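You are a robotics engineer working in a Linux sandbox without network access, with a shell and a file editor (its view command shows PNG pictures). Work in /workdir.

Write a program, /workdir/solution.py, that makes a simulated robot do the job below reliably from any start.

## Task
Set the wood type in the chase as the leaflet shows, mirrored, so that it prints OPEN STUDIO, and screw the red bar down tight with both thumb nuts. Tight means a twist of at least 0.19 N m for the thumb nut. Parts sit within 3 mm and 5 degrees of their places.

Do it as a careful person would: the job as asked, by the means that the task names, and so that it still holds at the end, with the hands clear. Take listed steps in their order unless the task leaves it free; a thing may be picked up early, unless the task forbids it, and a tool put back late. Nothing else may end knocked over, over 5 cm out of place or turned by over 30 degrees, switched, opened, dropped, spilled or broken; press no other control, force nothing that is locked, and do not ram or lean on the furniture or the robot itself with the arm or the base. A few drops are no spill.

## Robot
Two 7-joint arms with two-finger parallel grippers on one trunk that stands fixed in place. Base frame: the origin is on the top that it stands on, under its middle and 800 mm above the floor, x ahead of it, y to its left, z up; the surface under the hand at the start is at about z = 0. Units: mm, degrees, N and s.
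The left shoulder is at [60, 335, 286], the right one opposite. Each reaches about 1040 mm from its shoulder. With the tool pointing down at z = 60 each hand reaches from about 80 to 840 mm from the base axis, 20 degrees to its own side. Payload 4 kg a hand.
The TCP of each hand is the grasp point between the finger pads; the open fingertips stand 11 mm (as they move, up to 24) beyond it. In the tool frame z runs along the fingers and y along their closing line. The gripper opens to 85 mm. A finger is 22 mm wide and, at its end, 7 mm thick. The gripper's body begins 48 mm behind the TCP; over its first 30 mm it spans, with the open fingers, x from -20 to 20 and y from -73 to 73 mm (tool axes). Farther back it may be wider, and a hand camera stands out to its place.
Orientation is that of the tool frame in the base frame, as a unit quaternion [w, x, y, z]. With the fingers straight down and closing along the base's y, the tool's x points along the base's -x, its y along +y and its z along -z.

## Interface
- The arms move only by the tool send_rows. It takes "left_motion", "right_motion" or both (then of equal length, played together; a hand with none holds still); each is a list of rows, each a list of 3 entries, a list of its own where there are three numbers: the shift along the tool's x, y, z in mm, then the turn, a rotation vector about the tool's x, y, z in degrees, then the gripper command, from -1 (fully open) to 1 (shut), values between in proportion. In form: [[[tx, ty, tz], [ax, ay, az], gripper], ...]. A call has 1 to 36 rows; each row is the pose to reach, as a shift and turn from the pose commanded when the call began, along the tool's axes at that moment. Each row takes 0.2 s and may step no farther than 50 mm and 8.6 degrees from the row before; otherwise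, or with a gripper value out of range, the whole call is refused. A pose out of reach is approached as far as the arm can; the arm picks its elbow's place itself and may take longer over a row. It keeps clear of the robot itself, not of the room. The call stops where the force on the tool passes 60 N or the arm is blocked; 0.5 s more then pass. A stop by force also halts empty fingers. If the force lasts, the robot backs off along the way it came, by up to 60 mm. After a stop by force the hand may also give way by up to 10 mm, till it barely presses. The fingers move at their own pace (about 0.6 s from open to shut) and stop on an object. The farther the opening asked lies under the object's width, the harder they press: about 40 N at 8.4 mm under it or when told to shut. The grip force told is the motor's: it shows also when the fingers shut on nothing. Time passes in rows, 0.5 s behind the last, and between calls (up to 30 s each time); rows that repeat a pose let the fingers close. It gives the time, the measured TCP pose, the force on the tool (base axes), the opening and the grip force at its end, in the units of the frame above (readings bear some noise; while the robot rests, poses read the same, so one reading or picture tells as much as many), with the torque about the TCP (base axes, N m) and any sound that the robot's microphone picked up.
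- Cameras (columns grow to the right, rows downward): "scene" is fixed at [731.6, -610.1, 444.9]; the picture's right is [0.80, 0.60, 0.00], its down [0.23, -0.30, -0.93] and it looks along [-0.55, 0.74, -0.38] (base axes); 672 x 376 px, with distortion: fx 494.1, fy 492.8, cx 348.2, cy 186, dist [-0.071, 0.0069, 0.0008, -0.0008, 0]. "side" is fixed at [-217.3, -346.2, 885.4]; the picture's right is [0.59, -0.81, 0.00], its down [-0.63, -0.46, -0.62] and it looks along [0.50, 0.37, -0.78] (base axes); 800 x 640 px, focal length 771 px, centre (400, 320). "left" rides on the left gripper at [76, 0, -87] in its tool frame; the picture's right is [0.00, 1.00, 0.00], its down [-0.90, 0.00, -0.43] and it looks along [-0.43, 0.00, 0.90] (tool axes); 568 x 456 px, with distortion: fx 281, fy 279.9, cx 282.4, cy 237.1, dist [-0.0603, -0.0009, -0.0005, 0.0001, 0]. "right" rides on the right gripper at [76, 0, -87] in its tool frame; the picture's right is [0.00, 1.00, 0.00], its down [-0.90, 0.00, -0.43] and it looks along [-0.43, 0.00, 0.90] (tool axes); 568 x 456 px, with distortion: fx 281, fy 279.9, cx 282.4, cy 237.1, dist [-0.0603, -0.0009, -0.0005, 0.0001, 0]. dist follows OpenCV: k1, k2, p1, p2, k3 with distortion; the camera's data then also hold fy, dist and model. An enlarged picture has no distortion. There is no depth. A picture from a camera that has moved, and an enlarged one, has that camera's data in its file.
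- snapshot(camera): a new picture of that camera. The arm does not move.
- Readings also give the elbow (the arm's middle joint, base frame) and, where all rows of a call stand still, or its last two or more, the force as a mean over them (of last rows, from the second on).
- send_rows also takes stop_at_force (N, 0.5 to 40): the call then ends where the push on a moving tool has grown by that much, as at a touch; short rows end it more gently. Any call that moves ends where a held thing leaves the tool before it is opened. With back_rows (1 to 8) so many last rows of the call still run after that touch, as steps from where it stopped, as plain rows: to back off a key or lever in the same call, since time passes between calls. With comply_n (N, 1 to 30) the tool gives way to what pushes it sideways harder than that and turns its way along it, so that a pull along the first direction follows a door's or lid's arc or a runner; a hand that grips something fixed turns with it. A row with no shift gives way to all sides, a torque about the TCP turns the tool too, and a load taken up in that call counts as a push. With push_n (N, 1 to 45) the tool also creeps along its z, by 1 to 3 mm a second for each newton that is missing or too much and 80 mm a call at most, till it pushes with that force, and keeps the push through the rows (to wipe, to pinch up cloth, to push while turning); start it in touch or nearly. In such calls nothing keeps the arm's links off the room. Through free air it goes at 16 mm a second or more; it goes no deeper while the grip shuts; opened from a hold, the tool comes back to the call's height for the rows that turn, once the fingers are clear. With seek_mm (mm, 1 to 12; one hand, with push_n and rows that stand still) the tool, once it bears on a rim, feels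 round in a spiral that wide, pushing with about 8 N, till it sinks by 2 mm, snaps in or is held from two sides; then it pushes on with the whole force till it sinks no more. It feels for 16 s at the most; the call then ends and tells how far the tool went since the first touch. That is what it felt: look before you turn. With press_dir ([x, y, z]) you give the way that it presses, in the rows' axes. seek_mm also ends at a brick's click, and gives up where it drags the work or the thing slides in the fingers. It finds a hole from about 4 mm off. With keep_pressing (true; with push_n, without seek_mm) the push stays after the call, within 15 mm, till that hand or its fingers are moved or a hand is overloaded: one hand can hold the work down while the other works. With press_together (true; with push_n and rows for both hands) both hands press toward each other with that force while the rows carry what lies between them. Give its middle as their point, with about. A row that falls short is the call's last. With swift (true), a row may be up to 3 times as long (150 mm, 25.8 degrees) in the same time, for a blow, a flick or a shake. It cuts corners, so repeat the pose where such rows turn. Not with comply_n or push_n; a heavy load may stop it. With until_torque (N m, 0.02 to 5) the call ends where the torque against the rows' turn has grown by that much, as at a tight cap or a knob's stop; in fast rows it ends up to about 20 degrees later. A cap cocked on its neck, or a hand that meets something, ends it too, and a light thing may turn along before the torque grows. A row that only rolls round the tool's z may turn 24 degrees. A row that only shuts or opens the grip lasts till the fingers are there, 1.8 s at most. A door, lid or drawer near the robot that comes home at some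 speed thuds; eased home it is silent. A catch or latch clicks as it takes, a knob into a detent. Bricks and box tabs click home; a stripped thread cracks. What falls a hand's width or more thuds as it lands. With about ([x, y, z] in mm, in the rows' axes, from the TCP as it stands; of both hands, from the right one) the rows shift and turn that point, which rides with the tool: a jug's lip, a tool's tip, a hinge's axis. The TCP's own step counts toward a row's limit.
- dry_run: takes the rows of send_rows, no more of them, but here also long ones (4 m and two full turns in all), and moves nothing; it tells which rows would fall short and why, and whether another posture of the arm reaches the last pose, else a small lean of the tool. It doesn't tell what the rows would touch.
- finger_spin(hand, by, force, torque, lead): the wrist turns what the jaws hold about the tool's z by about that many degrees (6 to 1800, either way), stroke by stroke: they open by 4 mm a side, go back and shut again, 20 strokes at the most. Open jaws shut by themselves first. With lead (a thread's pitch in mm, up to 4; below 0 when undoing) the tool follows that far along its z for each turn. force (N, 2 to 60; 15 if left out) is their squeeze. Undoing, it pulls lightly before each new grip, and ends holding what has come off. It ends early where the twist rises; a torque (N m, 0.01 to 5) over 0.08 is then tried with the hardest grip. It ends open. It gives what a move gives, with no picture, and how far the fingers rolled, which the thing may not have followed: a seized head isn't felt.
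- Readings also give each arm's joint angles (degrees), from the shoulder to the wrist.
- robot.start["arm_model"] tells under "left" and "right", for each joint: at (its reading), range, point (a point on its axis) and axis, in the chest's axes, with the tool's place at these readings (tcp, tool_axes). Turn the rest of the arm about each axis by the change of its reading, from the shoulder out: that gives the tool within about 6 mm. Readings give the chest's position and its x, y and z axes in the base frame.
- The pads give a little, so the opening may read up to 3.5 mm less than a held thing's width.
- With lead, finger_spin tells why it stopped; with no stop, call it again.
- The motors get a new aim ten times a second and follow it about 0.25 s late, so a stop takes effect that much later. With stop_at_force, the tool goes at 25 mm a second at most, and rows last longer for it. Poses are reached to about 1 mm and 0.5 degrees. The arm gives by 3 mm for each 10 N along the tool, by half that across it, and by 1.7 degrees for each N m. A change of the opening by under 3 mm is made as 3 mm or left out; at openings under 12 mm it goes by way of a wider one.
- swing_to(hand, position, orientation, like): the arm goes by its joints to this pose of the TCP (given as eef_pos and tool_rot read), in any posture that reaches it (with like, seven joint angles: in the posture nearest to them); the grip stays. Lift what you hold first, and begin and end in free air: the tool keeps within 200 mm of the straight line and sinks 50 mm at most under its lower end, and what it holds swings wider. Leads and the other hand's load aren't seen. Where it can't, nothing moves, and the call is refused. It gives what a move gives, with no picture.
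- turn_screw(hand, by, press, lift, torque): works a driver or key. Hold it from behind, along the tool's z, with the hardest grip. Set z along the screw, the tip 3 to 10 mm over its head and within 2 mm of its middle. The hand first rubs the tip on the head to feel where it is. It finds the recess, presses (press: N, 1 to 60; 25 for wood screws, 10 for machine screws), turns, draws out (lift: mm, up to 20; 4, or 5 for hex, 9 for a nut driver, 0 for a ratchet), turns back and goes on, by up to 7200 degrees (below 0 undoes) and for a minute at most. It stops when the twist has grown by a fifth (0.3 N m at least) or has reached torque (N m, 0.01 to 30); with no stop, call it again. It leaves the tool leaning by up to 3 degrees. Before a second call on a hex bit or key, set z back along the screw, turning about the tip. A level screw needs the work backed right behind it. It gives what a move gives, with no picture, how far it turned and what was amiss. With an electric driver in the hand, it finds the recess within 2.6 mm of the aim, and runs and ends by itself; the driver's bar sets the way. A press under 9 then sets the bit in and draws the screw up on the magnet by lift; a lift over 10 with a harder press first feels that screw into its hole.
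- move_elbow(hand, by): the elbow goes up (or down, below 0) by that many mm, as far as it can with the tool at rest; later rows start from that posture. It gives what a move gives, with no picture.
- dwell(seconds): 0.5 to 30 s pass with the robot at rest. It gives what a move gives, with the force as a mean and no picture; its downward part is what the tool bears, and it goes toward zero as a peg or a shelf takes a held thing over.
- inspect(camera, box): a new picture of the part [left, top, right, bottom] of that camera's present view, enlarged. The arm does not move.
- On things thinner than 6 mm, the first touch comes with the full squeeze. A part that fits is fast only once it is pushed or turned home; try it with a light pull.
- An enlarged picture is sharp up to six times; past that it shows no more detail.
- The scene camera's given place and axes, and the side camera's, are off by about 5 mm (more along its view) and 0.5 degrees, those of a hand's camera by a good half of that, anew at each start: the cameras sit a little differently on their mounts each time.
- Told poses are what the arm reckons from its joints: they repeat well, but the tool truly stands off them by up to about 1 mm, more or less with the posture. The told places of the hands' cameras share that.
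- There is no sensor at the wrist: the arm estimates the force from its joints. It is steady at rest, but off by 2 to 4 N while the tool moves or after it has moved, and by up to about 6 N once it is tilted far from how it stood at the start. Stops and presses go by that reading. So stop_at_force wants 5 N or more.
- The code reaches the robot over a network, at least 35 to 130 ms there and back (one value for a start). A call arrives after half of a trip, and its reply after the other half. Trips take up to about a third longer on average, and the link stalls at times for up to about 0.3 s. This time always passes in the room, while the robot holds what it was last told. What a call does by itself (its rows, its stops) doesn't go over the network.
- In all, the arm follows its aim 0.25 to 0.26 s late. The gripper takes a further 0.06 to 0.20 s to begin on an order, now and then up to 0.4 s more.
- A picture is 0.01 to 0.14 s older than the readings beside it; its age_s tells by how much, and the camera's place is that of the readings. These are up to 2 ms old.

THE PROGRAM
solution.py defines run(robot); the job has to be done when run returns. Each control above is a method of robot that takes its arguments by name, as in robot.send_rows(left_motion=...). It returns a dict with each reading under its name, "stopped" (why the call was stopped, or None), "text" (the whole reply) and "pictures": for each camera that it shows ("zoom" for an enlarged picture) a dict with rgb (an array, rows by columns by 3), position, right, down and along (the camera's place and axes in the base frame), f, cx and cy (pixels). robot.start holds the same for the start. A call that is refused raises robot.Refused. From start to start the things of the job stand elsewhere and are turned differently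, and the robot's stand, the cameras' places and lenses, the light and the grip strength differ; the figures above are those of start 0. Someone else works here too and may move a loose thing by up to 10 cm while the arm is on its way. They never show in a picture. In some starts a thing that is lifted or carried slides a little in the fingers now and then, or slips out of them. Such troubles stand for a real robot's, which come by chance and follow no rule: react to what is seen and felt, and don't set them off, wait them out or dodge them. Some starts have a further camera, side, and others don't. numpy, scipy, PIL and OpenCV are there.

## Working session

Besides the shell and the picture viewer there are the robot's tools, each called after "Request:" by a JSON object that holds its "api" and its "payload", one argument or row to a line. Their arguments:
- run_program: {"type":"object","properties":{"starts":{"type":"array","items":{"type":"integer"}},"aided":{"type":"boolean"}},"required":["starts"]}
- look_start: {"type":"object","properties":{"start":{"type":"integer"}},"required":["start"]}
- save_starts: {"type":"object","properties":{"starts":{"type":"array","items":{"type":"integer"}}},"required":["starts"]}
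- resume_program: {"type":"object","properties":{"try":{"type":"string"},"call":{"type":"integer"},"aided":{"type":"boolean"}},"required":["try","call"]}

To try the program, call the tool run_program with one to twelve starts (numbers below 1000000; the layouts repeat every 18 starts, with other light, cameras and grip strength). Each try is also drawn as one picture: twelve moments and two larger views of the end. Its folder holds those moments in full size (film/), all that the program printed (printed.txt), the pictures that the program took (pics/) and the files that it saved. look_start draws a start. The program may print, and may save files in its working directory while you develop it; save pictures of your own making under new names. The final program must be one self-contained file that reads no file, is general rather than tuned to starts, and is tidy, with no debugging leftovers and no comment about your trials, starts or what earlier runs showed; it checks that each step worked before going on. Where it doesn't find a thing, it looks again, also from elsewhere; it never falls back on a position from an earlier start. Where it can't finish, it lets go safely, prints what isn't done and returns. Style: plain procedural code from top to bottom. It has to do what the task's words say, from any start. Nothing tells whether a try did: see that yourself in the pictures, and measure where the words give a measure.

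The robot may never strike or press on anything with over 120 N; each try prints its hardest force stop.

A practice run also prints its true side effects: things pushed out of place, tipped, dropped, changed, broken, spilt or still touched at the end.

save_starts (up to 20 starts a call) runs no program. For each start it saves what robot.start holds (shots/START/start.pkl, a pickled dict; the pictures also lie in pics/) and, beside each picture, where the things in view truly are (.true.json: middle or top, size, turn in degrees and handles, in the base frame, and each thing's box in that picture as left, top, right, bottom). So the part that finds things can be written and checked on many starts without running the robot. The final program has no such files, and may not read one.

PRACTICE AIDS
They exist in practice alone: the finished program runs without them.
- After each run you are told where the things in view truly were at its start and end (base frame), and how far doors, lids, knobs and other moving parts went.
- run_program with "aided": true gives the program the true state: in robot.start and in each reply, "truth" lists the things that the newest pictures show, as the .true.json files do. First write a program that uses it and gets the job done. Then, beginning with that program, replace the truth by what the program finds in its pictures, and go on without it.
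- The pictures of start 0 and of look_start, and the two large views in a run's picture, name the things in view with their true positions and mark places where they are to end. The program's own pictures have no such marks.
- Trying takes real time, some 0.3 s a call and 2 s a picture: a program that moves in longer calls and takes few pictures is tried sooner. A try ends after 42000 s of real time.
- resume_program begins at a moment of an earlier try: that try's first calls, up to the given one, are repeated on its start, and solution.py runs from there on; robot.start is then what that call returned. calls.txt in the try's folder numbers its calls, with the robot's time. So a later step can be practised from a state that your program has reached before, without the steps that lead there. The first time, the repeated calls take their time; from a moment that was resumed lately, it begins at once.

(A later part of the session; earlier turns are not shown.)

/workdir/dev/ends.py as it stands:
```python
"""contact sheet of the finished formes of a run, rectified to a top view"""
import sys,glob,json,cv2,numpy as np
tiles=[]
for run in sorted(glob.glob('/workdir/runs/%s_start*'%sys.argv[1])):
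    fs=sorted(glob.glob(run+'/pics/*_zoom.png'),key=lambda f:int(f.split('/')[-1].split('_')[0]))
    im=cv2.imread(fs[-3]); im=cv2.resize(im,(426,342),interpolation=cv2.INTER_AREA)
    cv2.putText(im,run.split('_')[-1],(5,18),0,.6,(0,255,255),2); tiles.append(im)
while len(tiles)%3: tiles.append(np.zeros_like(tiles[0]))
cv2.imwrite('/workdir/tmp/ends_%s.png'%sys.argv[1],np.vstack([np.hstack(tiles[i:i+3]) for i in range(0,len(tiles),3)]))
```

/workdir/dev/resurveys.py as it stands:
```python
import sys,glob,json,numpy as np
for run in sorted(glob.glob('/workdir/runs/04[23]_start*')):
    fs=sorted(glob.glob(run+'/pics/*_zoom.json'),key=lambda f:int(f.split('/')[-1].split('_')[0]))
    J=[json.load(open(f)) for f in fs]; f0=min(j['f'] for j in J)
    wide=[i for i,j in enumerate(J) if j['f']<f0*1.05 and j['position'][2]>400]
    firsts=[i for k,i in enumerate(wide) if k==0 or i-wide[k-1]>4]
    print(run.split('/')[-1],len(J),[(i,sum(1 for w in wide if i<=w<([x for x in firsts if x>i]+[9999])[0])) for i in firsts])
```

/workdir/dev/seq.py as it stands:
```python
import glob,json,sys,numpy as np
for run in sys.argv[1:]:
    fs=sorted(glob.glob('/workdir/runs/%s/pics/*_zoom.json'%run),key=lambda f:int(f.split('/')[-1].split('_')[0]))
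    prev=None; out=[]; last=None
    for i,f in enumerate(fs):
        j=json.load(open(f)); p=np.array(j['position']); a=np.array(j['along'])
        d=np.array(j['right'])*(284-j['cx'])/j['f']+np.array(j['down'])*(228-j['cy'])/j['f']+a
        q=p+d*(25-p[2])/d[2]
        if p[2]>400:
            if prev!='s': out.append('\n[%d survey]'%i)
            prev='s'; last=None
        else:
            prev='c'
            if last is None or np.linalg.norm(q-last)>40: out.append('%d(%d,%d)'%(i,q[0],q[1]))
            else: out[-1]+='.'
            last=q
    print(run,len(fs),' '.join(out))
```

Request:
{"api": "run_program", "payload": {
  "starts": [114,132,166,122,98,99]
}}

```text
start 114: the program ran to its end; ended at 1777 s after 980 calls; force stops 0; side effects: none; picture: runs/046_start114/film.png
truly, at the start (base frame, mm): blank spacer middle [475.0, -179.0, 14.0], turned -114.0 degrees; letter o block middle [265.0, 262.0, 21.0], turned -69.0 degrees; letter p block middle [348.0, -107.0, 21.0], turned -146.0 degrees; letter e block middle [283.0, 184.0, 21.0], turned 178.0 degrees; letter n block middle [415.0, -160.0, 21.0], turned -90.0 degrees; blank spacer middle [250.0, -277.0, 12.0], turned -66.0 degrees; letter s block middle [190.0, -167.0, 17.0], turned -64.0 degrees; letter t block middle [350.0, 239.0, 21.0], turned -118.0 degrees; letter u block middle [398.0, -222.0, 21.0], turned -60.0 degrees; letter d block middle [262.0, -157.0, 21.0], turned 19.0 degrees; letter i block middle [331.0, 196.0, 21.0], turned -90.0 degrees; letter o block middle [247.0, 324.0, 21.0], turned -90.0 degrees; spacing strip middle [435.0, 50.0, 17.0], turned -90.0 degrees; red foot bar middle [417.0, 262.0, 14.0], turned -90.0 degrees; thumb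 nut middle [331.0, 324.0, 16.0], turned -90.0 degrees; thumb nut middle [399.0, -75.0, 16.0], turned 83.0 degrees
truly, at the end (base frame, mm): blank spacer middle [351.0, -23.0, 20.0], turned -90.0 degrees; letter o block middle [351.0, 5.0, 24.0], turned -90.0 degrees; letter p block middle [351.0, 40.0, 24.0], turned -90.0 degrees; letter e block middle [351.0, 68.0, 24.0], turned -90.0 degrees; letter n block middle [351.0, 98.0, 24.0], turned -90.0 degrees; blank spacer middle [351.0, 125.0, 20.0], turned -90.0 degrees; letter s block middle [296.0, -19.0, 24.0], turned -90.0 degrees; letter t block middle [295.0, 9.0, 24.0], turned -90.0 degrees; letter u block middle [296.0, 40.0, 24.0], turned -90.0 degrees; letter d block middle [295.0, 72.0, 24.0], turned -90.0 degrees; letter i block middle [295.0, 95.0, 24.0], turned -90.0 degrees; letter o block middle [295.0, 119.0, 24.0], turned -90.0 degrees; spacing strip middle [323.0, 51.0, 20.0], turned -90.0 degrees; red foot bar middle [250.0, 51.0, 16.0], turned -90.0 degrees; thumb nut middle [239.0, 95.0, 27.0], turned -111.0 degrees; thumb nut middle [239.0, 7.0, 27.0], turned 82.0 degrees
The type is set and both nuts are tight.

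start 132: the program ran to its end; ended at 1562 s after 816 calls; force stops 0; side effects: none; picture: runs/046_start132/film.png
truly, at the start (base frame, mm): blank spacer middle [475.0, -179.0, 14.0], turned -114.0 degrees; letter o block middle [265.0, 262.0, 21.0], turned -69.0 degrees; letter p block middle [348.0, -107.0, 21.0], turned -146.0 degrees; letter e block middle [283.0, 184.0, 21.0], turned 178.0 degrees; letter n block middle [415.0, -160.0, 21.0], turned -90.0 degrees; blank spacer middle [250.0, -277.0, 12.0], turned -66.0 degrees; letter s block middle [190.0, -167.0, 17.0], turned -64.0 degrees; letter t block middle [350.0, 239.0, 21.0], turned -118.0 degrees; letter u block middle [398.0, -222.0, 21.0], turned -60.0 degrees; letter d block middle [262.0, -157.0, 21.0], turned 19.0 degrees; letter i block middle [331.0, 196.0, 21.0], turned -90.0 degrees; letter o block middle [247.0, 324.0, 21.0], turned -90.0 degrees; spacing strip middle [435.0, 50.0, 17.0], turned -90.0 degrees; red foot bar middle [417.0, 262.0, 14.0], turned -90.0 degrees; thumb nut middle [331.0, 324.0, 16.0], turned -90.0 degrees; thumb nut middle [399.0, -75.0, 16.0], turned 83.0 degrees
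truly, at the end (base frame, mm): blank spacer middle [353.0, 124.0, 20.0], turned -90.0 degrees; letter o block middle [353.0, 4.0, 24.0], turned -90.0 degrees; letter p block middle [353.0, 37.0, 24.0], turned -90.0 degrees; letter e block middle [353.0, 66.0, 24.0], turned -90.0 degrees; letter n block middle [353.0, 96.0, 24.0], turned -90.0 degrees; blank spacer middle [353.0, -24.0, 20.0], turned -90.0 degrees; letter s block middle [298.0, -20.0, 24.0], turned -90.0 degrees; letter t block middle [298.0, 8.0, 24.0], turned -90.0 degrees; letter u block middle [298.0, 39.0, 24.0], turned -90.0 degrees; letter d block middle [297.0, 72.0, 24.0], turned -90.0 degrees; letter i block middle [297.0, 94.0, 24.0], turned -90.0 degrees; letter o block middle [297.0, 118.0, 24.0], turned -90.0 degrees; spacing strip middle [326.0, 50.0, 20.0], turned -90.0 degrees; red foot bar middle [252.0, 50.0, 16.0], turned -90.0 degrees; thumb nut middle [241.0, 94.0, 27.0], turned -96.0 degrees; thumb nut middle [242.0, 6.0, 27.0], turned 82.0 degrees
The type is set and both nuts are tight.

start 166: the program ran to its end; ended at 1772 s after 948 calls; force stops 0; side effects: none; picture: runs/046_start166/film.png
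truly, at the start (base frame, mm): blank spacer middle [350.0, -251.0, 17.0], turned -89.0 degrees; letter o block middle [209.0, 150.0, 21.0], turned 44.0 degrees; letter p block middle [411.0, -212.0, 21.0], turned -153.0 degrees; letter e block middle [305.0, 224.0, 21.0], turned -94.0 degrees; letter n block middle [475.0, -288.0, 18.0], turned 4.0 degrees; blank spacer middle [194.0, -344.0, 14.0], turned 131.0 degrees; letter s block middle [298.0, -427.0, 12.0], turned -153.0 degrees; letter t block middle [490.0, 213.0, 14.0], turned -9.0 degrees; letter u block middle [407.0, -321.0, 21.0], turned -112.0 degrees; letter d block middle [201.0, -210.0, 20.0], turned -69.0 degrees; letter i block middle [321.0, 179.0, 21.0], turned 89.0 degrees; letter o block middle [215.0, 239.0, 21.0], turned 11.0 degrees; spacing strip middle [435.0, -50.0, 17.0], turned -90.0 degrees; red foot bar middle [417.0, 162.0, 14.0], turned -90.0 degrees; thumb nut middle [320.0, 336.0, 7.0], turned -145.0 degrees; thumb nut middle [333.0, -312.0, 16.0], turned 138.0 degrees
truly, at the end (base frame, mm): blank spacer middle [353.0, -125.0, 20.0], turned -90.0 degrees; letter o block middle [352.0, -97.0, 24.0], turned 90.0 degrees; letter p block middle [352.0, -64.0, 24.0], turned -90.0 degrees; letter e block middle [352.0, -35.0, 24.0], turned -90.0 degrees; letter n block middle [352.0, -5.0, 24.0], turned 90.0 degrees; blank spacer middle [352.0, 23.0, 20.0], turned 90.0 degrees; letter s block middle [296.0, -122.0, 24.0], turned -90.0 degrees; letter t block middle [296.0, -93.0, 24.0], turned -90.0 degrees; letter u block middle [297.0, -62.0, 24.0], turned -90.0 degrees; letter d block middle [296.0, -30.0, 24.0], turned -90.0 degrees; letter i block middle [296.0, -7.0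, 24.0], turned 90.0 degrees; letter o block middle [296.0, 16.0, 24.0], turned 90.0 degrees; spacing strip middle [324.0, -51.0, 20.0], turned -90.0 degrees; red foot bar middle [252.0, -52.0, 16.0], turned -89.0 degrees; thumb nut middle [240.0, -8.0, 27.0], turned -154.0 degrees; thumb nut middle [241.0, -96.0, 27.0], turned 118.0 degrees
The type is set and both nuts are tight.

start 122: the program ran to its end; ended at 1522 s after 787 calls; force stops 0; side effects: none; picture: runs/046_start122/film.png
truly, at the start (base frame, mm): blank spacer middle [431.0, -245.0, 17.0], turned -25.0 degrees; letter o block middle [247.0, 260.0, 21.0], turned -90.0 degrees; letter p block middle [331.0, -96.0, 21.0], turned -90.0 degrees; letter e block middle [247.0, 196.0, 21.0], turned -90.0 degrees; letter n block middle [333.0, -154.0, 21.0], turned 167.0 degrees; blank spacer middle [252.0, -320.0, 8.0], turned 75.0 degrees; letter s block middle [125.0, -151.0, 12.0], turned 98.0 degrees; letter t block middle [362.0, 377.0, 17.0], turned 179.0 degrees; letter u block middle [461.0, -86.0, 21.0], turned -61.0 degrees; letter d block middle [195.0, -98.0, 18.0], turned -146.0 degrees; letter i block middle [331.0, 196.0, 21.0], turned -90.0 degrees; letter o block middle [225.0, 352.0, 21.0], turned 76.0 degrees; spacing strip middle [435.0, 50.0, 17.0], turned -90.0 degrees; red foot bar middle [417.0, 262.0, 14.0], turned -90.0 degrees; thumb nut middle [340.0, 242.0, 16.0], turned -123.0 degrees; thumb nut middle [429.0, -185.0, 16.0], turned -52.0 degrees
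truly, at the end (base frame, mm): blank spacer middle [352.0, -23.0, 20.0], turned -90.0 degrees; letter o block middle [352.0, 5.0, 24.0], turned -90.0 degrees; letter p block middle [352.0, 38.0, 24.0], turned -90.0 degrees; letter e block middle [352.0, 67.0, 24.0], turned -90.0 degrees; letter n block middle [352.0, 97.0, 24.0], turned 90.0 degrees; blank spacer middle [352.0, 124.0, 20.0], turned 90.0 degrees; letter s block middle [297.0, -20.0, 24.0], turned 90.0 degrees; letter t block middle [297.0, 9.0, 24.0], turned -90.0 degrees; letter u block middle [297.0, 39.0, 24.0], turned -90.0 degrees; letter d block middle [296.0, 72.0, 24.0], turned -90.0 degrees; letter i block middle [297.0, 95.0, 24.0], turned -90.0 degrees; letter o block middle [297.0, 118.0, 24.0], turned 90.0 degrees; spacing strip middle [324.0, 51.0, 20.0], turned -90.0 degrees; red foot bar middle [252.0, 51.0, 16.0], turned -90.0 degrees; thumb nut middle [240.0, 7.0, 27.0], turned -122.0 degrees; thumb nut middle [240.0, 95.0, 27.0], turned -58.0 degrees
The type is set and both nuts are tight.

start 98: the program ran to its end; ended at 1892 s after 964 calls; force stops 0; side effects: none; picture: runs/046_start98/film.png
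truly, at the start (base frame, mm): blank spacer middle [463.0, -177.0, 17.0], turned 7.0 degrees; letter o block middle [286.0, 268.0, 21.0], turned -153.0 degrees; letter p block middle [318.0, -173.0, 21.0], turned -59.0 degrees; letter e block middle [211.0, 251.0, 21.0], turned -66.0 degrees; letter n block middle [399.0, -230.0, 21.0], turned 72.0 degrees; blank spacer middle [141.0, -221.0, 8.0], turned -77.0 degrees; letter s block middle [191.0, -154.0, 16.0], turned -177.0 degrees; letter t block middle [479.0, 333.0, 16.0], turned -2.0 degrees; letter u block middle [477.0, -233.0, 18.0], turned 81.0 degrees; letter d block middle [297.0, -348.0, 12.0], turned -68.0 degrees; letter i block middle [331.0, 196.0, 21.0], turned -90.0 degrees; letter o block middle [211.0, 340.0, 21.0], turned 176.0 degrees; spacing strip middle [435.0, 50.0, 17.0], turned -90.0 degrees; red foot bar middle [417.0, 262.0, 14.0], turned -90.0 degrees; thumb nut middle [374.0, 426.0, 7.0], turned 67.0 degrees; thumb nut middle [474.0, -107.0, 11.0], turned -83.0 degrees
truly, at the end (base frame, mm): blank spacer middle [352.0, -24.0, 20.0], turned 90.0 degrees; letter o block middle [352.0, 5.0, 24.0], turned -90.0 degrees; letter p block middle [352.0, 39.0, 24.0], turned -90.0 degrees; letter e block middle [352.0, 67.0, 24.0], turned -90.0 degrees; letter n block middle [351.0, 97.0, 24.0], turned 90.0 degrees; blank spacer middle [351.0, 124.0, 20.0], turned -90.0 degrees; letter s block middle [297.0, -20.0, 24.0], turned -90.0 degrees; letter t block middle [296.0, 9.0, 24.0], turned -91.0 degrees; letter u block middle [296.0, 39.0, 24.0], turned -90.0 degrees; letter d block middle [296.0, 72.0, 24.0], turned -90.0 degrees; letter i block middle [296.0, 95.0, 24.0],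 turned -90.0 degrees; letter o block middle [296.0, 118.0, 24.0], turned 90.0 degrees; spacing strip middle [324.0, 50.0, 20.0], turned -90.0 degrees; red foot bar middle [250.0, 50.0, 16.0], turned -90.0 degrees; thumb nut middle [240.0, 94.0, 27.0], turned 40.0 degrees; thumb nut middle [240.0, 6.0, 27.0], turned -74.0 degrees
The type is set and both nuts are tight.

start 99: the program ran to its end; ended at 1738 s after 917 calls; force stops 0; side effects: none; picture: runs/046_start99/film.png
truly, at the start (base frame, mm): blank spacer middle [474.0, -287.0, 14.0], turned -100.0 degrees; letter o block middle [278.0, 214.0, 21.0], turned -5.0 degrees; letter p block middle [426.0, -132.0, 21.0], turned -108.0 degrees; letter e block middle [215.0, 152.0, 21.0], turned 180.0 degrees; letter n block middle [391.0, -225.0, 21.0], turned 158.0 degrees; blank spacer middle [149.0, -318.0, 8.0], turned -142.0 degrees; letter s block middle [258.0, -184.0, 21.0], turned -96.0 degrees; letter t block middle [351.0, 293.0, 21.0], turned 70.0 degrees; letter u block middle [391.0, -288.0, 21.0], turned -17.0 degrees; letter d block middle [162.0, -196.0, 12.0], turned -79.0 degrees; letter i block middle [352.0, 162.0, 21.0], turned -96.0 degrees; letter o block middle [247.0, 274.0, 21.0], turned -90.0 degrees; spacing strip middle [435.0, 0.0, 17.0], turned -90.0 degrees; red foot bar middle [417.0, 212.0, 14.0], turned -90.0 degrees; thumb nut middle [476.0, 286.0, 9.0], turned -105.0 degrees; thumb nut middle [331.0, -123.0, 16.0], turned -90.0 degrees
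truly, at the end (base frame, mm): blank spacer middle [352.0, -73.0, 20.0], turned -90.0 degrees; letter o block middle [352.0, -45.0, 24.0], turned -90.0 degrees; letter p block middle [352.0, -13.0, 24.0], turned -90.0 degrees; letter e block middle [352.0, 17.0, 24.0], turned -90.0 degrees; letter n block middle [351.0, 47.0, 24.0], turned 90.0 degrees; blank spacer middle [351.0, 74.0, 20.0], turned -90.0 degrees; letter s block middle [296.0, -70.0, 24.0], turned -90.0 degrees; letter t block middle [296.0, -41.0, 24.0], turned -90.0 degrees; letter u block middle [296.0, -11.0, 24.0], turned -88.0 degrees; letter d block middle [296.0, 22.0, 24.0], turned -91.0 degrees; letter i block middle [296.0, 45.0, 24.0], turned -90.0 degrees; letter o block middle [296.0, 68.0, 24.0], turned -90.0 degrees; spacing strip middle [324.0, 1.0, 20.0], turned -90.0 degrees; red foot bar middle [251.0, 0.0, 16.0], turned -90.0 degrees; thumb nut middle [240.0, 44.0, 27.0], turned -107.0 degrees; thumb nut middle [240.0, -44.0, 27.0], turned -90.0 degrees
The type is set and both nuts are tight.
```

```bash
cd /workdir; cmp solution.py tmp/solution_045.py && echo same
```

```text
same
```

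Request:
{"api": "run_program", "payload": {
  "starts": [144,95,97,101,110,123]
}}

```text
start 144: the program ran to its end; ended at 2059 s after 1060 calls; force stops 0; side effects: none; picture: runs/047_start144/film.png
truly, at the start (base frame, mm): blank spacer middle [344.0, -52.0, 17.0], turned 133.0 degrees; letter o block middle [140.0, 306.0, 17.0], turned -4.0 degrees; letter p block middle [284.0, -61.0, 21.0], turned 101.0 degrees; letter e block middle [224.0, 261.0, 21.0], turned -63.0 degrees; letter n block middle [378.0, -145.0, 21.0], turned -74.0 degrees; blank spacer middle [173.0, -252.0, 8.0], turned 175.0 degrees; letter s block middle [74.0, -160.0, 12.0], turned 57.0 degrees; letter t block middle [281.0, 310.0, 21.0], turned -90.0 degrees; letter u block middle [400.0, -75.0, 21.0], turned -164.0 degrees; letter d block middle [170.0, -129.0, 21.0], turned -12.0 degrees; letter i block middle [441.0, 298.0, 7.0], turned -142.0 degrees; letter o block middle [217.0, 396.0, 21.0], turned -99.0 degrees; spacing strip middle [385.0, 100.0, 17.0], turned -90.0 degrees; red foot bar middle [367.0, 312.0, 14.0], turned -90.0 degrees; thumb nut middle [291.0, 255.0, 16.0], turned -103.0 degrees; thumb nut middle [319.0, -189.0, 16.0], turned -69.0 degrees
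truly, at the end (base frame, mm): blank spacer middle [300.0, 26.0, 20.0], turned 90.0 degrees; letter o block middle [300.0, 54.0, 24.0], turned -90.0 degrees; letter p block middle [300.0, 86.0, 24.0], turned -90.0 degrees; letter e block middle [300.0, 116.0, 24.0], turned -90.0 degrees; letter n block middle [300.0, 146.0, 24.0], turned -90.0 degrees; blank spacer middle [300.0, 173.0, 20.0], turned 90.0 degrees; letter s block middle [245.0, 29.0, 24.0], turned 90.0 degrees; letter t block middle [244.0, 58.0, 24.0], turned -90.0 degrees; letter u block middle [245.0, 89.0, 24.0], turned -89.0 degrees; letter d block middle [245.0, 121.0, 24.0], turned -90.0 degrees; letter i block middle [244.0, 144.0, 24.0], turned -90.0 degrees; letter o block middle [245.0, 167.0, 24.0], turned 90.0 degrees; spacing strip middle [272.0, 99.0, 20.0], turned -90.0 degrees; red foot bar middle [200.0, 99.0, 16.0], turned -90.0 degrees; thumb nut middle [188.0, 55.0, 27.0], turned -106.0 degrees; thumb nut middle [188.0, 143.0, 27.0], turned -69.0 degrees
The type is set and both nuts are tight.

start 95: the program ran to its end; ended at 1683 s after 951 calls; force stops 0; side effects: none; picture: runs/047_start95/film.png
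truly, at the start (base frame, mm): blank spacer middle [422.0, -134.0, 17.0], turned 31.0 degrees; letter o block middle [226.0, 242.0, 21.0], turned 51.0 degrees; letter p block middle [458.0, -207.0, 21.0], turned 134.0 degrees; letter e block middle [247.0, 146.0, 21.0], turned -90.0 degrees; letter n block middle [307.0, -206.0, 21.0], turned -84.0 degrees; blank spacer middle [205.0, -314.0, 16.0], turned 143.0 degrees; letter s block middle [175.0, -172.0, 12.0], turned 78.0 degrees; letter t block middle [349.0, 379.0, 12.0], turned -141.0 degrees; letter u block middle [397.0, -289.0, 21.0], turned 9.0 degrees; letter d block middle [136.0, -249.0, 12.0], turned -88.0 degrees; letter i block middle [354.0, 140.0, 21.0], turned -38.0 degrees; letter o block middle [229.0, 309.0, 21.0], turned -136.0 degrees; spacing strip middle [435.0, 0.0, 17.0], turned -90.0 degrees; red foot bar middle [417.0, 212.0, 14.0], turned -90.0 degrees; thumb nut middle [323.0, 249.0, 16.0], turned 15.0 degrees; thumb nut middle [397.0, -192.0, 16.0], turned -116.0 degrees
truly, at the end (base frame, mm): blank spacer middle [351.0, -73.0, 20.0], turned 90.0 degrees; letter o block middle [351.0, -45.0, 24.0], turned 90.0 degrees; letter p block middle [351.0, -13.0, 24.0], turned -90.0 degrees; letter e block middle [351.0, 17.0, 24.0], turned -90.0 degrees; letter n block middle [351.0, 47.0, 24.0], turned -90.0 degrees; blank spacer middle [351.0, 74.0, 20.0], turned 90.0 degrees; letter s block middle [296.0, -70.0, 24.0], turned 90.0 degrees; letter t block middle [296.0, -41.0, 24.0], turned -90.0 degrees; letter u block middle [296.0, -10.0, 24.0], turned -90.0 degrees; letter d block middle [296.0, 22.0, 24.0], turned -90.0 degrees; letter i block middle [296.0, 45.0, 24.0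], turned -90.0 degrees; letter o block middle [296.0, 68.0, 24.0], turned -90.0 degrees; spacing strip middle [324.0, 1.0, 20.0], turned -90.0 degrees; red foot bar middle [251.0, 0.0, 16.0], turned -90.0 degrees; thumb nut middle [239.0, 44.0, 27.0], turned 18.0 degrees; thumb nut middle [240.0, -44.0, 27.0], turned -131.0 degrees
The type is set and both nuts are tight.

start 97: the program ran to its end; ended at 1691 s after 870 calls; force stops 0; side effects: none; picture: runs/047_start97/film.png
truly, at the start (base frame, mm): blank spacer middle [452.0, -149.0, 17.0], turned 139.0 degrees; letter o block middle [247.0, 260.0, 21.0], turned -90.0 degrees; letter p block middle [360.0, -250.0, 21.0], turned -170.0 degrees; letter e block middle [247.0, 196.0, 21.0], turned -90.0 degrees; letter n block middle [432.0, -240.0, 21.0], turned -69.0 degrees; blank spacer middle [140.0, -276.0, 8.0], turned -122.0 degrees; letter s block middle [187.0, -203.0, 16.0], turned -93.0 degrees; letter t block middle [331.0, 260.0, 21.0], turned -90.0 degrees; letter u block middle [387.0, -101.0, 21.0], turned 172.0 degrees; letter d block middle [280.0, -190.0, 21.0], turned -104.0 degrees; letter i block middle [331.0, 196.0, 21.0], turned -90.0 degrees; letter o block middle [247.0, 324.0, 21.0], turned -90.0 degrees; spacing strip middle [435.0, 50.0, 17.0], turned -90.0 degrees; red foot bar middle [417.0, 262.0, 14.0], turned -90.0 degrees; thumb nut middle [423.0, 438.0, 7.0], turned -70.0 degrees; thumb nut middle [473.0, -91.0, 11.0], turned -21.0 degrees
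truly, at the end (base frame, mm): blank spacer middle [352.0, -23.0, 20.0], turned 90.0 degrees; letter o block middle [352.0, 5.0, 24.0], turned -90.0 degrees; letter p block middle [352.0, 38.0, 24.0], turned -90.0 degrees; letter e block middle [352.0, 68.0, 24.0], turned -90.0 degrees; letter n block middle [351.0, 97.0, 24.0], turned -90.0 degrees; blank spacer middle [351.0, 125.0, 20.0], turned -90.0 degrees; letter s block middle [296.0, -20.0, 24.0], turned -90.0 degrees; letter t block middle [296.0, 9.0, 24.0], turned -90.0 degrees; letter u block middle [296.0, 39.0, 24.0], turned -89.0 degrees; letter d block middle [296.0, 72.0, 24.0], turned -89.0 degrees; letter i block middle [296.0, 95.0, 24.0], turned -89.0 degrees; letter o block middle [296.0, 118.0, 24.0], turned -90.0 degrees; spacing strip middle [324.0, 51.0, 20.0], turned -90.0 degrees; red foot bar middle [250.0, 50.0, 16.0], turned -90.0 degrees; thumb nut middle [240.0, 94.0, 27.0], turned -96.0 degrees; thumb nut middle [240.0, 6.0, 27.0], turned -31.0 degrees
The type is set and both nuts are tight.

start 101: the program ran to its end; ended at 1689 s after 923 calls; force stops 0; side effects: none; picture: runs/047_start101/film.png
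truly, at the start (base frame, mm): blank spacer middle [402.0, -98.0, 17.0], turned 24.0 degrees; letter o block middle [197.0, 260.0, 21.0], turned -90.0 degrees; letter p block middle [281.0, -96.0, 21.0], turned -90.0 degrees; letter e block middle [158.0, 210.0, 21.0], turned 86.0 degrees; letter n block middle [302.0, -160.0, 21.0], turned 137.0 degrees; blank spacer middle [222.0, -339.0, 8.0], turned 110.0 degrees; letter s block middle [243.0, -278.0, 17.0], turned 51.0 degrees; letter t block middle [281.0, 260.0, 21.0], turned -90.0 degrees; letter u block middle [406.0, -235.0, 21.0], turned 1.0 degrees; letter d block middle [51.0, -82.0, 12.0], turned -174.0 degrees; letter i block middle [292.0, 199.0, 21.0], turned -15.0 degrees; letter o block middle [195.0, 351.0, 21.0], turned 157.0 degrees; spacing strip middle [385.0, 50.0, 17.0], turned -90.0 degrees; red foot bar middle [381.0, 342.0, 14.0], turned -69.0 degrees; thumb nut middle [281.0, 324.0, 16.0], turned -90.0 degrees; thumb nut middle [335.0, -254.0, 16.0], turned 24.0 degrees
truly, at the end (base frame, mm): blank spacer middle [303.0, -24.0, 20.0], turned 90.0 degrees; letter o block middle [303.0, 4.0, 24.0], turned -90.0 degrees; letter p block middle [303.0, 39.0, 24.0], turned -90.0 degrees; letter e block middle [303.0, 67.0, 24.0], turned -90.0 degrees; letter n block middle [303.0, 96.0, 24.0], turned 90.0 degrees; blank spacer middle [303.0, 124.0, 20.0], turned 90.0 degrees; letter s block middle [248.0, -21.0, 24.0], turned 90.0 degrees; letter t block middle [248.0, 8.0, 24.0], turned -90.0 degrees; letter u block middle [248.0, 38.0, 24.0], turned -90.0 degrees; letter d block middle [247.0, 71.0, 24.0], turned -90.0 degrees; letter i block middle [248.0, 94.0, 24.0], turned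 -90.0 degrees; letter o block middle [248.0, 118.0, 24.0], turned 90.0 degrees; spacing strip middle [276.0, 50.0, 20.0], turned -90.0 degrees; red foot bar middle [202.0, 49.0, 16.0], turned -90.0 degrees; thumb nut middle [191.0, 94.0, 27.0], turned -89.0 degrees; thumb nut middle [191.0, 6.0, 27.0], turned 30.0 degrees
The type is set and both nuts are tight.

start 110: the program ran to its end; ended at 3499 s after 2083 calls; force stops 0; side effects: none; picture: runs/047_start110/film.png
truly, at the start (base frame, mm): blank spacer middle [311.0, -178.0, 17.0], turned -2.0 degrees; letter o block middle [211.0, 226.0, 21.0], turned 167.0 degrees; letter p block middle [331.0, -96.0, 21.0], turned -90.0 degrees; letter e block middle [283.0, 196.0, 21.0], turned 178.0 degrees; letter n block middle [430.0, -109.0, 21.0], turned 64.0 degrees; blank spacer middle [147.0, -264.0, 8.0], turned -79.0 degrees; letter s block middle [243.0, -133.0, 21.0], turned 141.0 degrees; letter t block middle [484.0, 303.0, 12.0], turned 178.0 degrees; letter u block middle [411.0, -246.0, 21.0], turned 33.0 degrees; letter d block middle [88.0, -87.0, 12.0], turned 69.0 degrees; letter i block middle [354.0, 174.0, 21.0], turned 89.0 degrees; letter o block middle [271.0, 345.0, 21.0], turned -117.0 degrees; spacing strip middle [435.0, 50.0, 17.0], turned -90.0 degrees; red foot bar middle [417.0, 262.0, 14.0], turned -90.0 degrees; thumb nut middle [352.0, 265.0, 16.0], turned -76.0 degrees; thumb nut middle [315.0, -252.0, 16.0], turned 79.0 degrees
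truly, at the end (base frame, mm): blank spacer middle [357.0, -23.0, 20.0], turned -89.0 degrees; letter o block middle [356.0, 5.0, 24.0], turned 90.0 degrees; letter p block middle [356.0, 40.0, 24.0], turned -89.0 degrees; letter e block middle [356.0, 68.0, 24.0], turned -89.0 degrees; letter n block middle [355.0, 97.0, 24.0], turned 91.0 degrees; blank spacer middle [355.0, 125.0, 20.0], turned -89.0 degrees; letter s block middle [301.0, -20.0, 24.0], turned 90.0 degrees; letter t block middle [301.0, 9.0, 24.0], turned -89.0 degrees; letter u block middle [300.0, 38.0, 24.0], turned -90.0 degrees; letter d block middle [300.0, 72.0, 24.0], turned -89.0 degrees; letter i block middle [300.0, 94.0, 24.0], turned 91.0 degrees; letter o block middle [300.0, 118.0, 24.0], turned -89.0 degrees; spacing strip middle [328.0, 51.0, 20.0], turned -90.0 degrees; red foot bar middle [255.0, 50.0, 16.0], turned -89.0 degrees; thumb nut middle [244.0, 93.0, 27.0], turned -98.0 degrees; thumb nut middle [245.0, 5.0, 27.0], turned 57.0 degrees
The type is set and both nuts are tight.

start 123: the program ran to its end; ended at 1869 s after 943 calls; force stops 0; side effects: none; picture: runs/047_start123/film.png
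truly, at the start (base frame, mm): blank spacer middle [354.0, 3.0, 17.0], turned 145.0 degrees; letter o block middle [171.0, 376.0, 21.0], turned 20.0 degrees; letter p block middle [268.0, 15.0, 21.0], turned 138.0 degrees; letter e block middle [202.0, 280.0, 21.0], turned 108.0 degrees; letter n block middle [413.0, -111.0, 21.0], turned -28.0 degrees; blank spacer middle [141.0, -153.0, 14.0], turned 115.0 degrees; letter s block middle [125.0, 15.0, 12.0], turned -121.0 degrees; letter t block middle [299.0, 363.0, 21.0], turned 109.0 degrees; letter u block middle [349.0, -119.0, 21.0], turned 59.0 degrees; letter d block middle [219.0, -61.0, 21.0], turned -59.0 degrees; letter i block middle [421.0, 496.0, 12.0], turned -142.0 degrees; letter o block middle [228.0, 443.0, 21.0], turned 10.0 degrees; spacing strip middle [385.0, 150.0, 17.0], turned -90.0 degrees; red foot bar middle [367.0, 362.0, 14.0], turned -90.0 degrees; thumb nut middle [304.0, 514.0, 7.0], turned -16.0 degrees; thumb nut middle [362.0, -56.0, 16.0], turned 104.0 degrees
truly, at the end (base frame, mm): blank spacer middle [304.0, 76.0, 20.0], turned 90.0 degrees; letter o block middle [304.0, 104.0, 24.0], turned 90.0 degrees; letter p block middle [304.0, 138.0, 24.0], turned -90.0 degrees; letter e block middle [304.0, 167.0, 24.0], turned -90.0 degrees; letter n block middle [304.0, 196.0, 24.0], turned -90.0 degrees; blank spacer middle [304.0, 224.0, 20.0], turned -90.0 degrees; letter s block middle [248.0, 80.0, 24.0], turned -90.0 degrees; letter t block middle [248.0, 109.0, 24.0], turned -90.0 degrees; letter u block middle [248.0, 140.0, 24.0], turned -90.0 degrees; letter d block middle [249.0, 172.0, 24.0], turned -90.0 degrees; letter i block middle [249.0, 195.0, 24.0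], turned -90.0 degrees; letter o block middle [249.0, 218.0, 24.0], turned -90.0 degrees; spacing strip middle [276.0, 150.0, 20.0], turned -90.0 degrees; red foot bar middle [203.0, 150.0, 16.0], turned -90.0 degrees; thumb nut middle [193.0, 195.0, 27.0], turned -39.0 degrees; thumb nut middle [192.0, 107.0, 27.0], turned 100.0 degrees
The type is set and both nuts are tight.
```

```bash
cd /workdir; cmp solution.py runs/047_start110/solution.py && cmp solution.py runs/046_start114/solution.py && echo same; sed -i 's/04\[23\]_start/04[67]_start/' dev/resurveys.py; python3 dev/resurveys.py | cut -c1-170; python3 dev/seq.py 047_start110 | cut -c1-330; python3 dev/ends.py "04[67]"; cp "tmp/ends_04[67].png" tmp/c.png
```

```text
same
046_start114 270 [(0, 12), (75, 5), (112, 6), (236, 7)]
046_start122 177 [(0, 12)]
046_start132 191 [(0, 12)]
046_start166 199 [(0, 12)]
046_start98 230 [(0, 12), (71, 7)]
046_start99 223 [(0, 12), (127, 7)]
047_start101 224 [(0, 12), (154, 7)]
047_start110 901 [(0, 12), (187, 12), (239, 5), (263, 5), (293, 5), (317, 12), (369, 9), (409, 5), (437, 5), (459, 7), (489, 5), (511, 12), (561, 9), (599, 5), (621, 9), 
047_start123 221 [(0, 12), (91, 6)]
047_start144 262 [(0, 12), (108, 12)]
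047_start95 244 [(0, 12), (125, 8), (163, 6)]
047_start97 195 [(0, 12)]
047_start110 901 
[0 survey] 48(330,-98).... 53(281,192)... 57(308,-174).. 60(314,-23).. 63(207,228).. 66(311,4).. 69(154,-263).. 72(316,127).... 77(432,-105).. 80(351,59).. 83(282,187).. 86(355,95).. 89(327,-94).. 92(351,2).. 95(422,26).. 98(306,17) 99(354,-3) 100(255,-5) 101(329,-23) 102(398,46) 103(237,-134).. 106(295,-57).. 109(492,300).. 112
[187 survey] 235(344,-23)... 
[239 survey] 259(344,-24)... 
[263 survey] 283(363,9)......... 
[293 survey] 313(343,3). 315(383,42). 
[317 survey] 365(343,3). 367(383,43). 
[369 survey] 405(343,3)... 
[409 survey] 429(346,124). 431(387,45). 433(347,7)... 
[437 survey] 457(361,44). 
[459 survey] 487(343,36). 
[489 survey] 509(362,41). 
[511 survey] 559(363,43). 
[561 survey] 597(345,39). 
[599 survey] 619(363,42). 
[621 survey] 657(344,39). 
[659 survey] 679(363,43). 
[681 survey] 701(364,43). 
[703 survey] 759(366,38). 
[761 survey] 781(363,43). 
[783 survey] 811(366,39). 
[813 survey] 833(364,42). 
[835 survey] 855(365,43). 
[857 survey] 877(364,43). 
[879 survey] 899(364,43).
```

View /workdir/tmp/c.png

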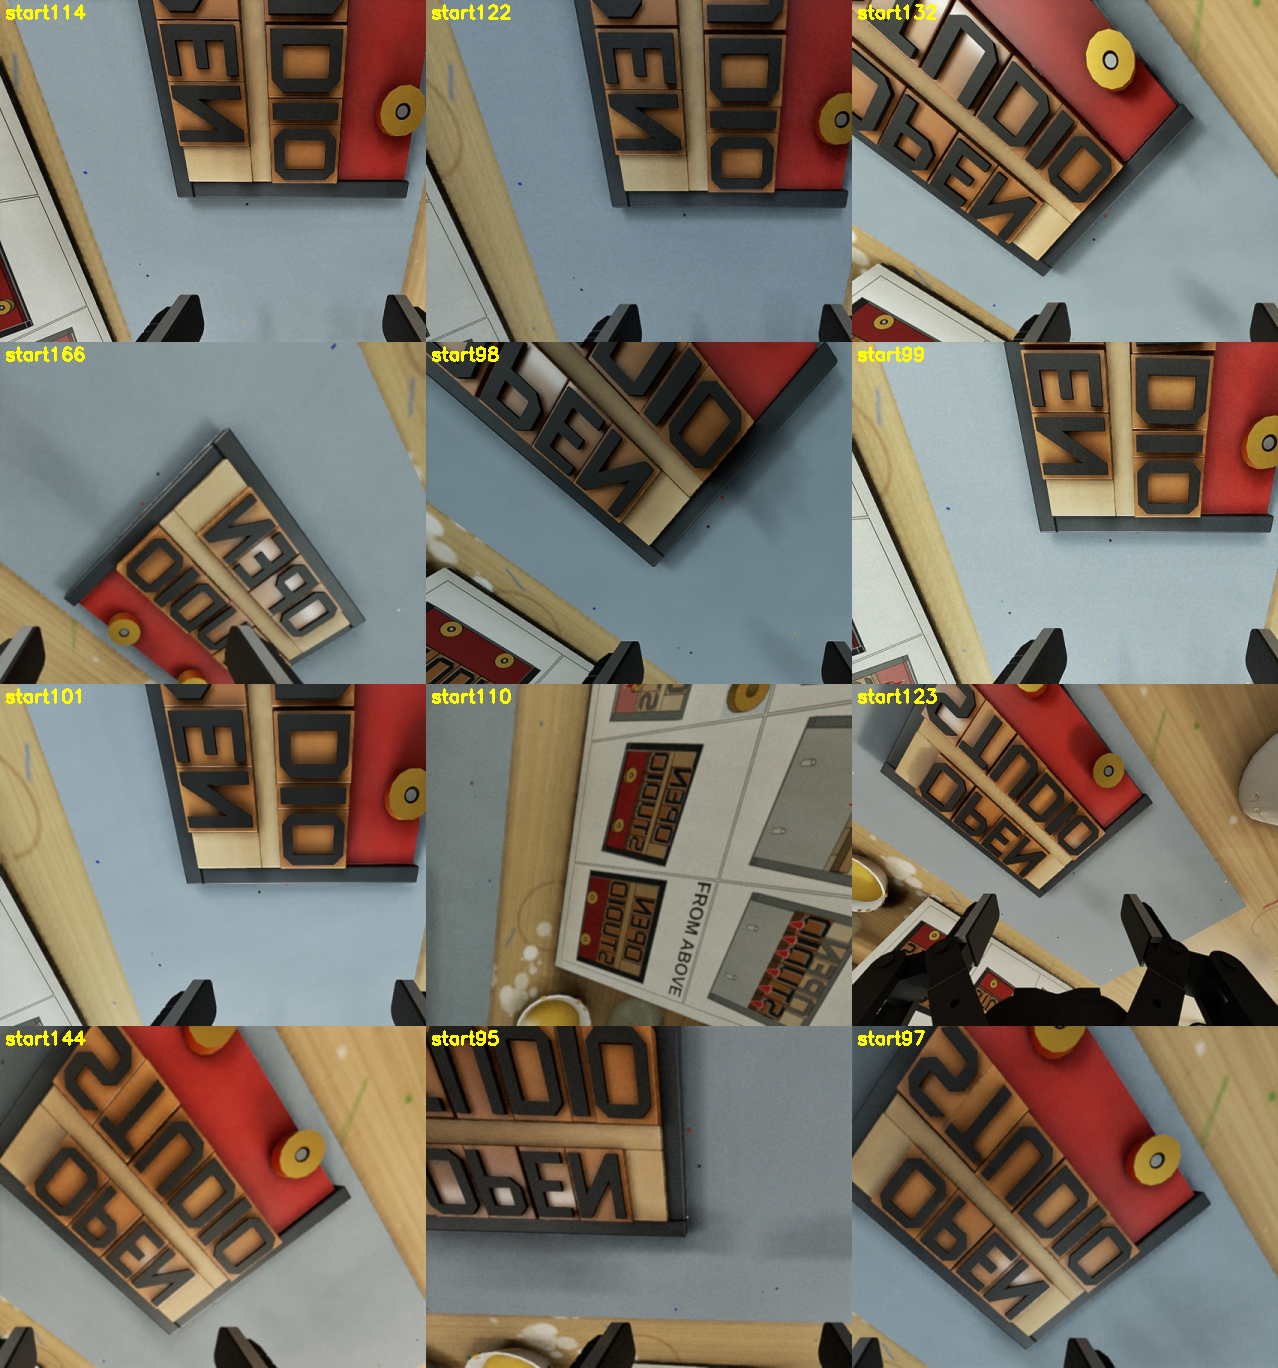

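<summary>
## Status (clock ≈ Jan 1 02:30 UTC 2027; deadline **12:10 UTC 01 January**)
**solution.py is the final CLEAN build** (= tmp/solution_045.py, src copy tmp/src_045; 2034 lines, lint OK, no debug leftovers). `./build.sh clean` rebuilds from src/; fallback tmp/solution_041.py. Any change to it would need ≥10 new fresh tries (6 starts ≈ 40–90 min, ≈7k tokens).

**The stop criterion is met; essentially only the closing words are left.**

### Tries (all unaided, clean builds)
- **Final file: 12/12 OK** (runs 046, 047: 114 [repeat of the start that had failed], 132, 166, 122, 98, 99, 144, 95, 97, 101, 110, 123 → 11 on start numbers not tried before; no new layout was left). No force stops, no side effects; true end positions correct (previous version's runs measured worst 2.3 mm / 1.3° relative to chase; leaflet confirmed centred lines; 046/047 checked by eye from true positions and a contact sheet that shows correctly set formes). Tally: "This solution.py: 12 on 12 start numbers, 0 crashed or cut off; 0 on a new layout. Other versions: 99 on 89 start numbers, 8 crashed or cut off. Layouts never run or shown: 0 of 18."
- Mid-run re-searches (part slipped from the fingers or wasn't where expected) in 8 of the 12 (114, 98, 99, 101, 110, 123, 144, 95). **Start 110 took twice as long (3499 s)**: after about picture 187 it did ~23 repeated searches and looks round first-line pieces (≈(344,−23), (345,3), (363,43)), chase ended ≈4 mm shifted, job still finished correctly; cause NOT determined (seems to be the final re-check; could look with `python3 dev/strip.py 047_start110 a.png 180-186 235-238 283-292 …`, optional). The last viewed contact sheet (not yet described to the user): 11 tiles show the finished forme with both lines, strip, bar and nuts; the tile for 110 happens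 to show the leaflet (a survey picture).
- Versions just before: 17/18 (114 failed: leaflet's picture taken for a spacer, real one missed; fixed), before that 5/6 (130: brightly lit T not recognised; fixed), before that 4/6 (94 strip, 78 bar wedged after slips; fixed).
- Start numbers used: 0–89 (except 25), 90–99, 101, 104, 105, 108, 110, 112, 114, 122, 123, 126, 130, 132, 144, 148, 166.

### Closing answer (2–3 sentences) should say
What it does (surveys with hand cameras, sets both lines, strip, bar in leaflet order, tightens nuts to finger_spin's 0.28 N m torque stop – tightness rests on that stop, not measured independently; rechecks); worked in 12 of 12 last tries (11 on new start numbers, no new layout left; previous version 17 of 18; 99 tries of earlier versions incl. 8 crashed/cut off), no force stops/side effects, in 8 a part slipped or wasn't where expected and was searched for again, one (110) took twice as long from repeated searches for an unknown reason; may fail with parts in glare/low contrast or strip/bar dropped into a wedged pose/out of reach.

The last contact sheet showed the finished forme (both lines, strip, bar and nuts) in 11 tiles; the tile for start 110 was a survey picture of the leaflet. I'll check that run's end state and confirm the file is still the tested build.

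```bash
cd /workdir && cmp solution.py tmp/solution_045.py && echo same && wc -l solution.py && python3 -m py_compile solution.py && ls -d */ && find . -maxdepth 3 -type d -name '*047_start110*' | head && grep -n "open(\|truth\|pickle\|imwrite\|\.save(" solution.py | head
```

```text
same
2034 solution.py
__pycache__/
dev/
pics/
runs/
shots/
src/
start0/
tmp/
./runs/047_start110
1379:def reopen(job):
1716:            reopen(job)
1996:        reopen(job)
```

```bash
cd /workdir && d=$(find . -maxdepth 3 -type d -name '*047_start110*' | head -1); echo $d; ls $d $d/film; cat $d/printed.txt | tail -60; tail -5 $d/calls.txt
```

```text
./runs/047_start110
./runs/047_start110:
calls.txt
film
film.png
pics
printed.txt
solution.py

./runs/047_start110/film:
00_0s.png
01_78s.png
02_164s.png
03_327s.png
04_499s.png
05_762s.png
06_1055s.png
07_1406s.png
08_1735s.png
09_2373s.png
10_2918s.png
11_3499s.png
The type is set and both nuts are tight.
2079 3491.1 s send_rows
2080 3491.2 s inspect
2081 3492.8 s send_rows
2082 3492.9 s inspect
2083 3499.3 s send_rows
```

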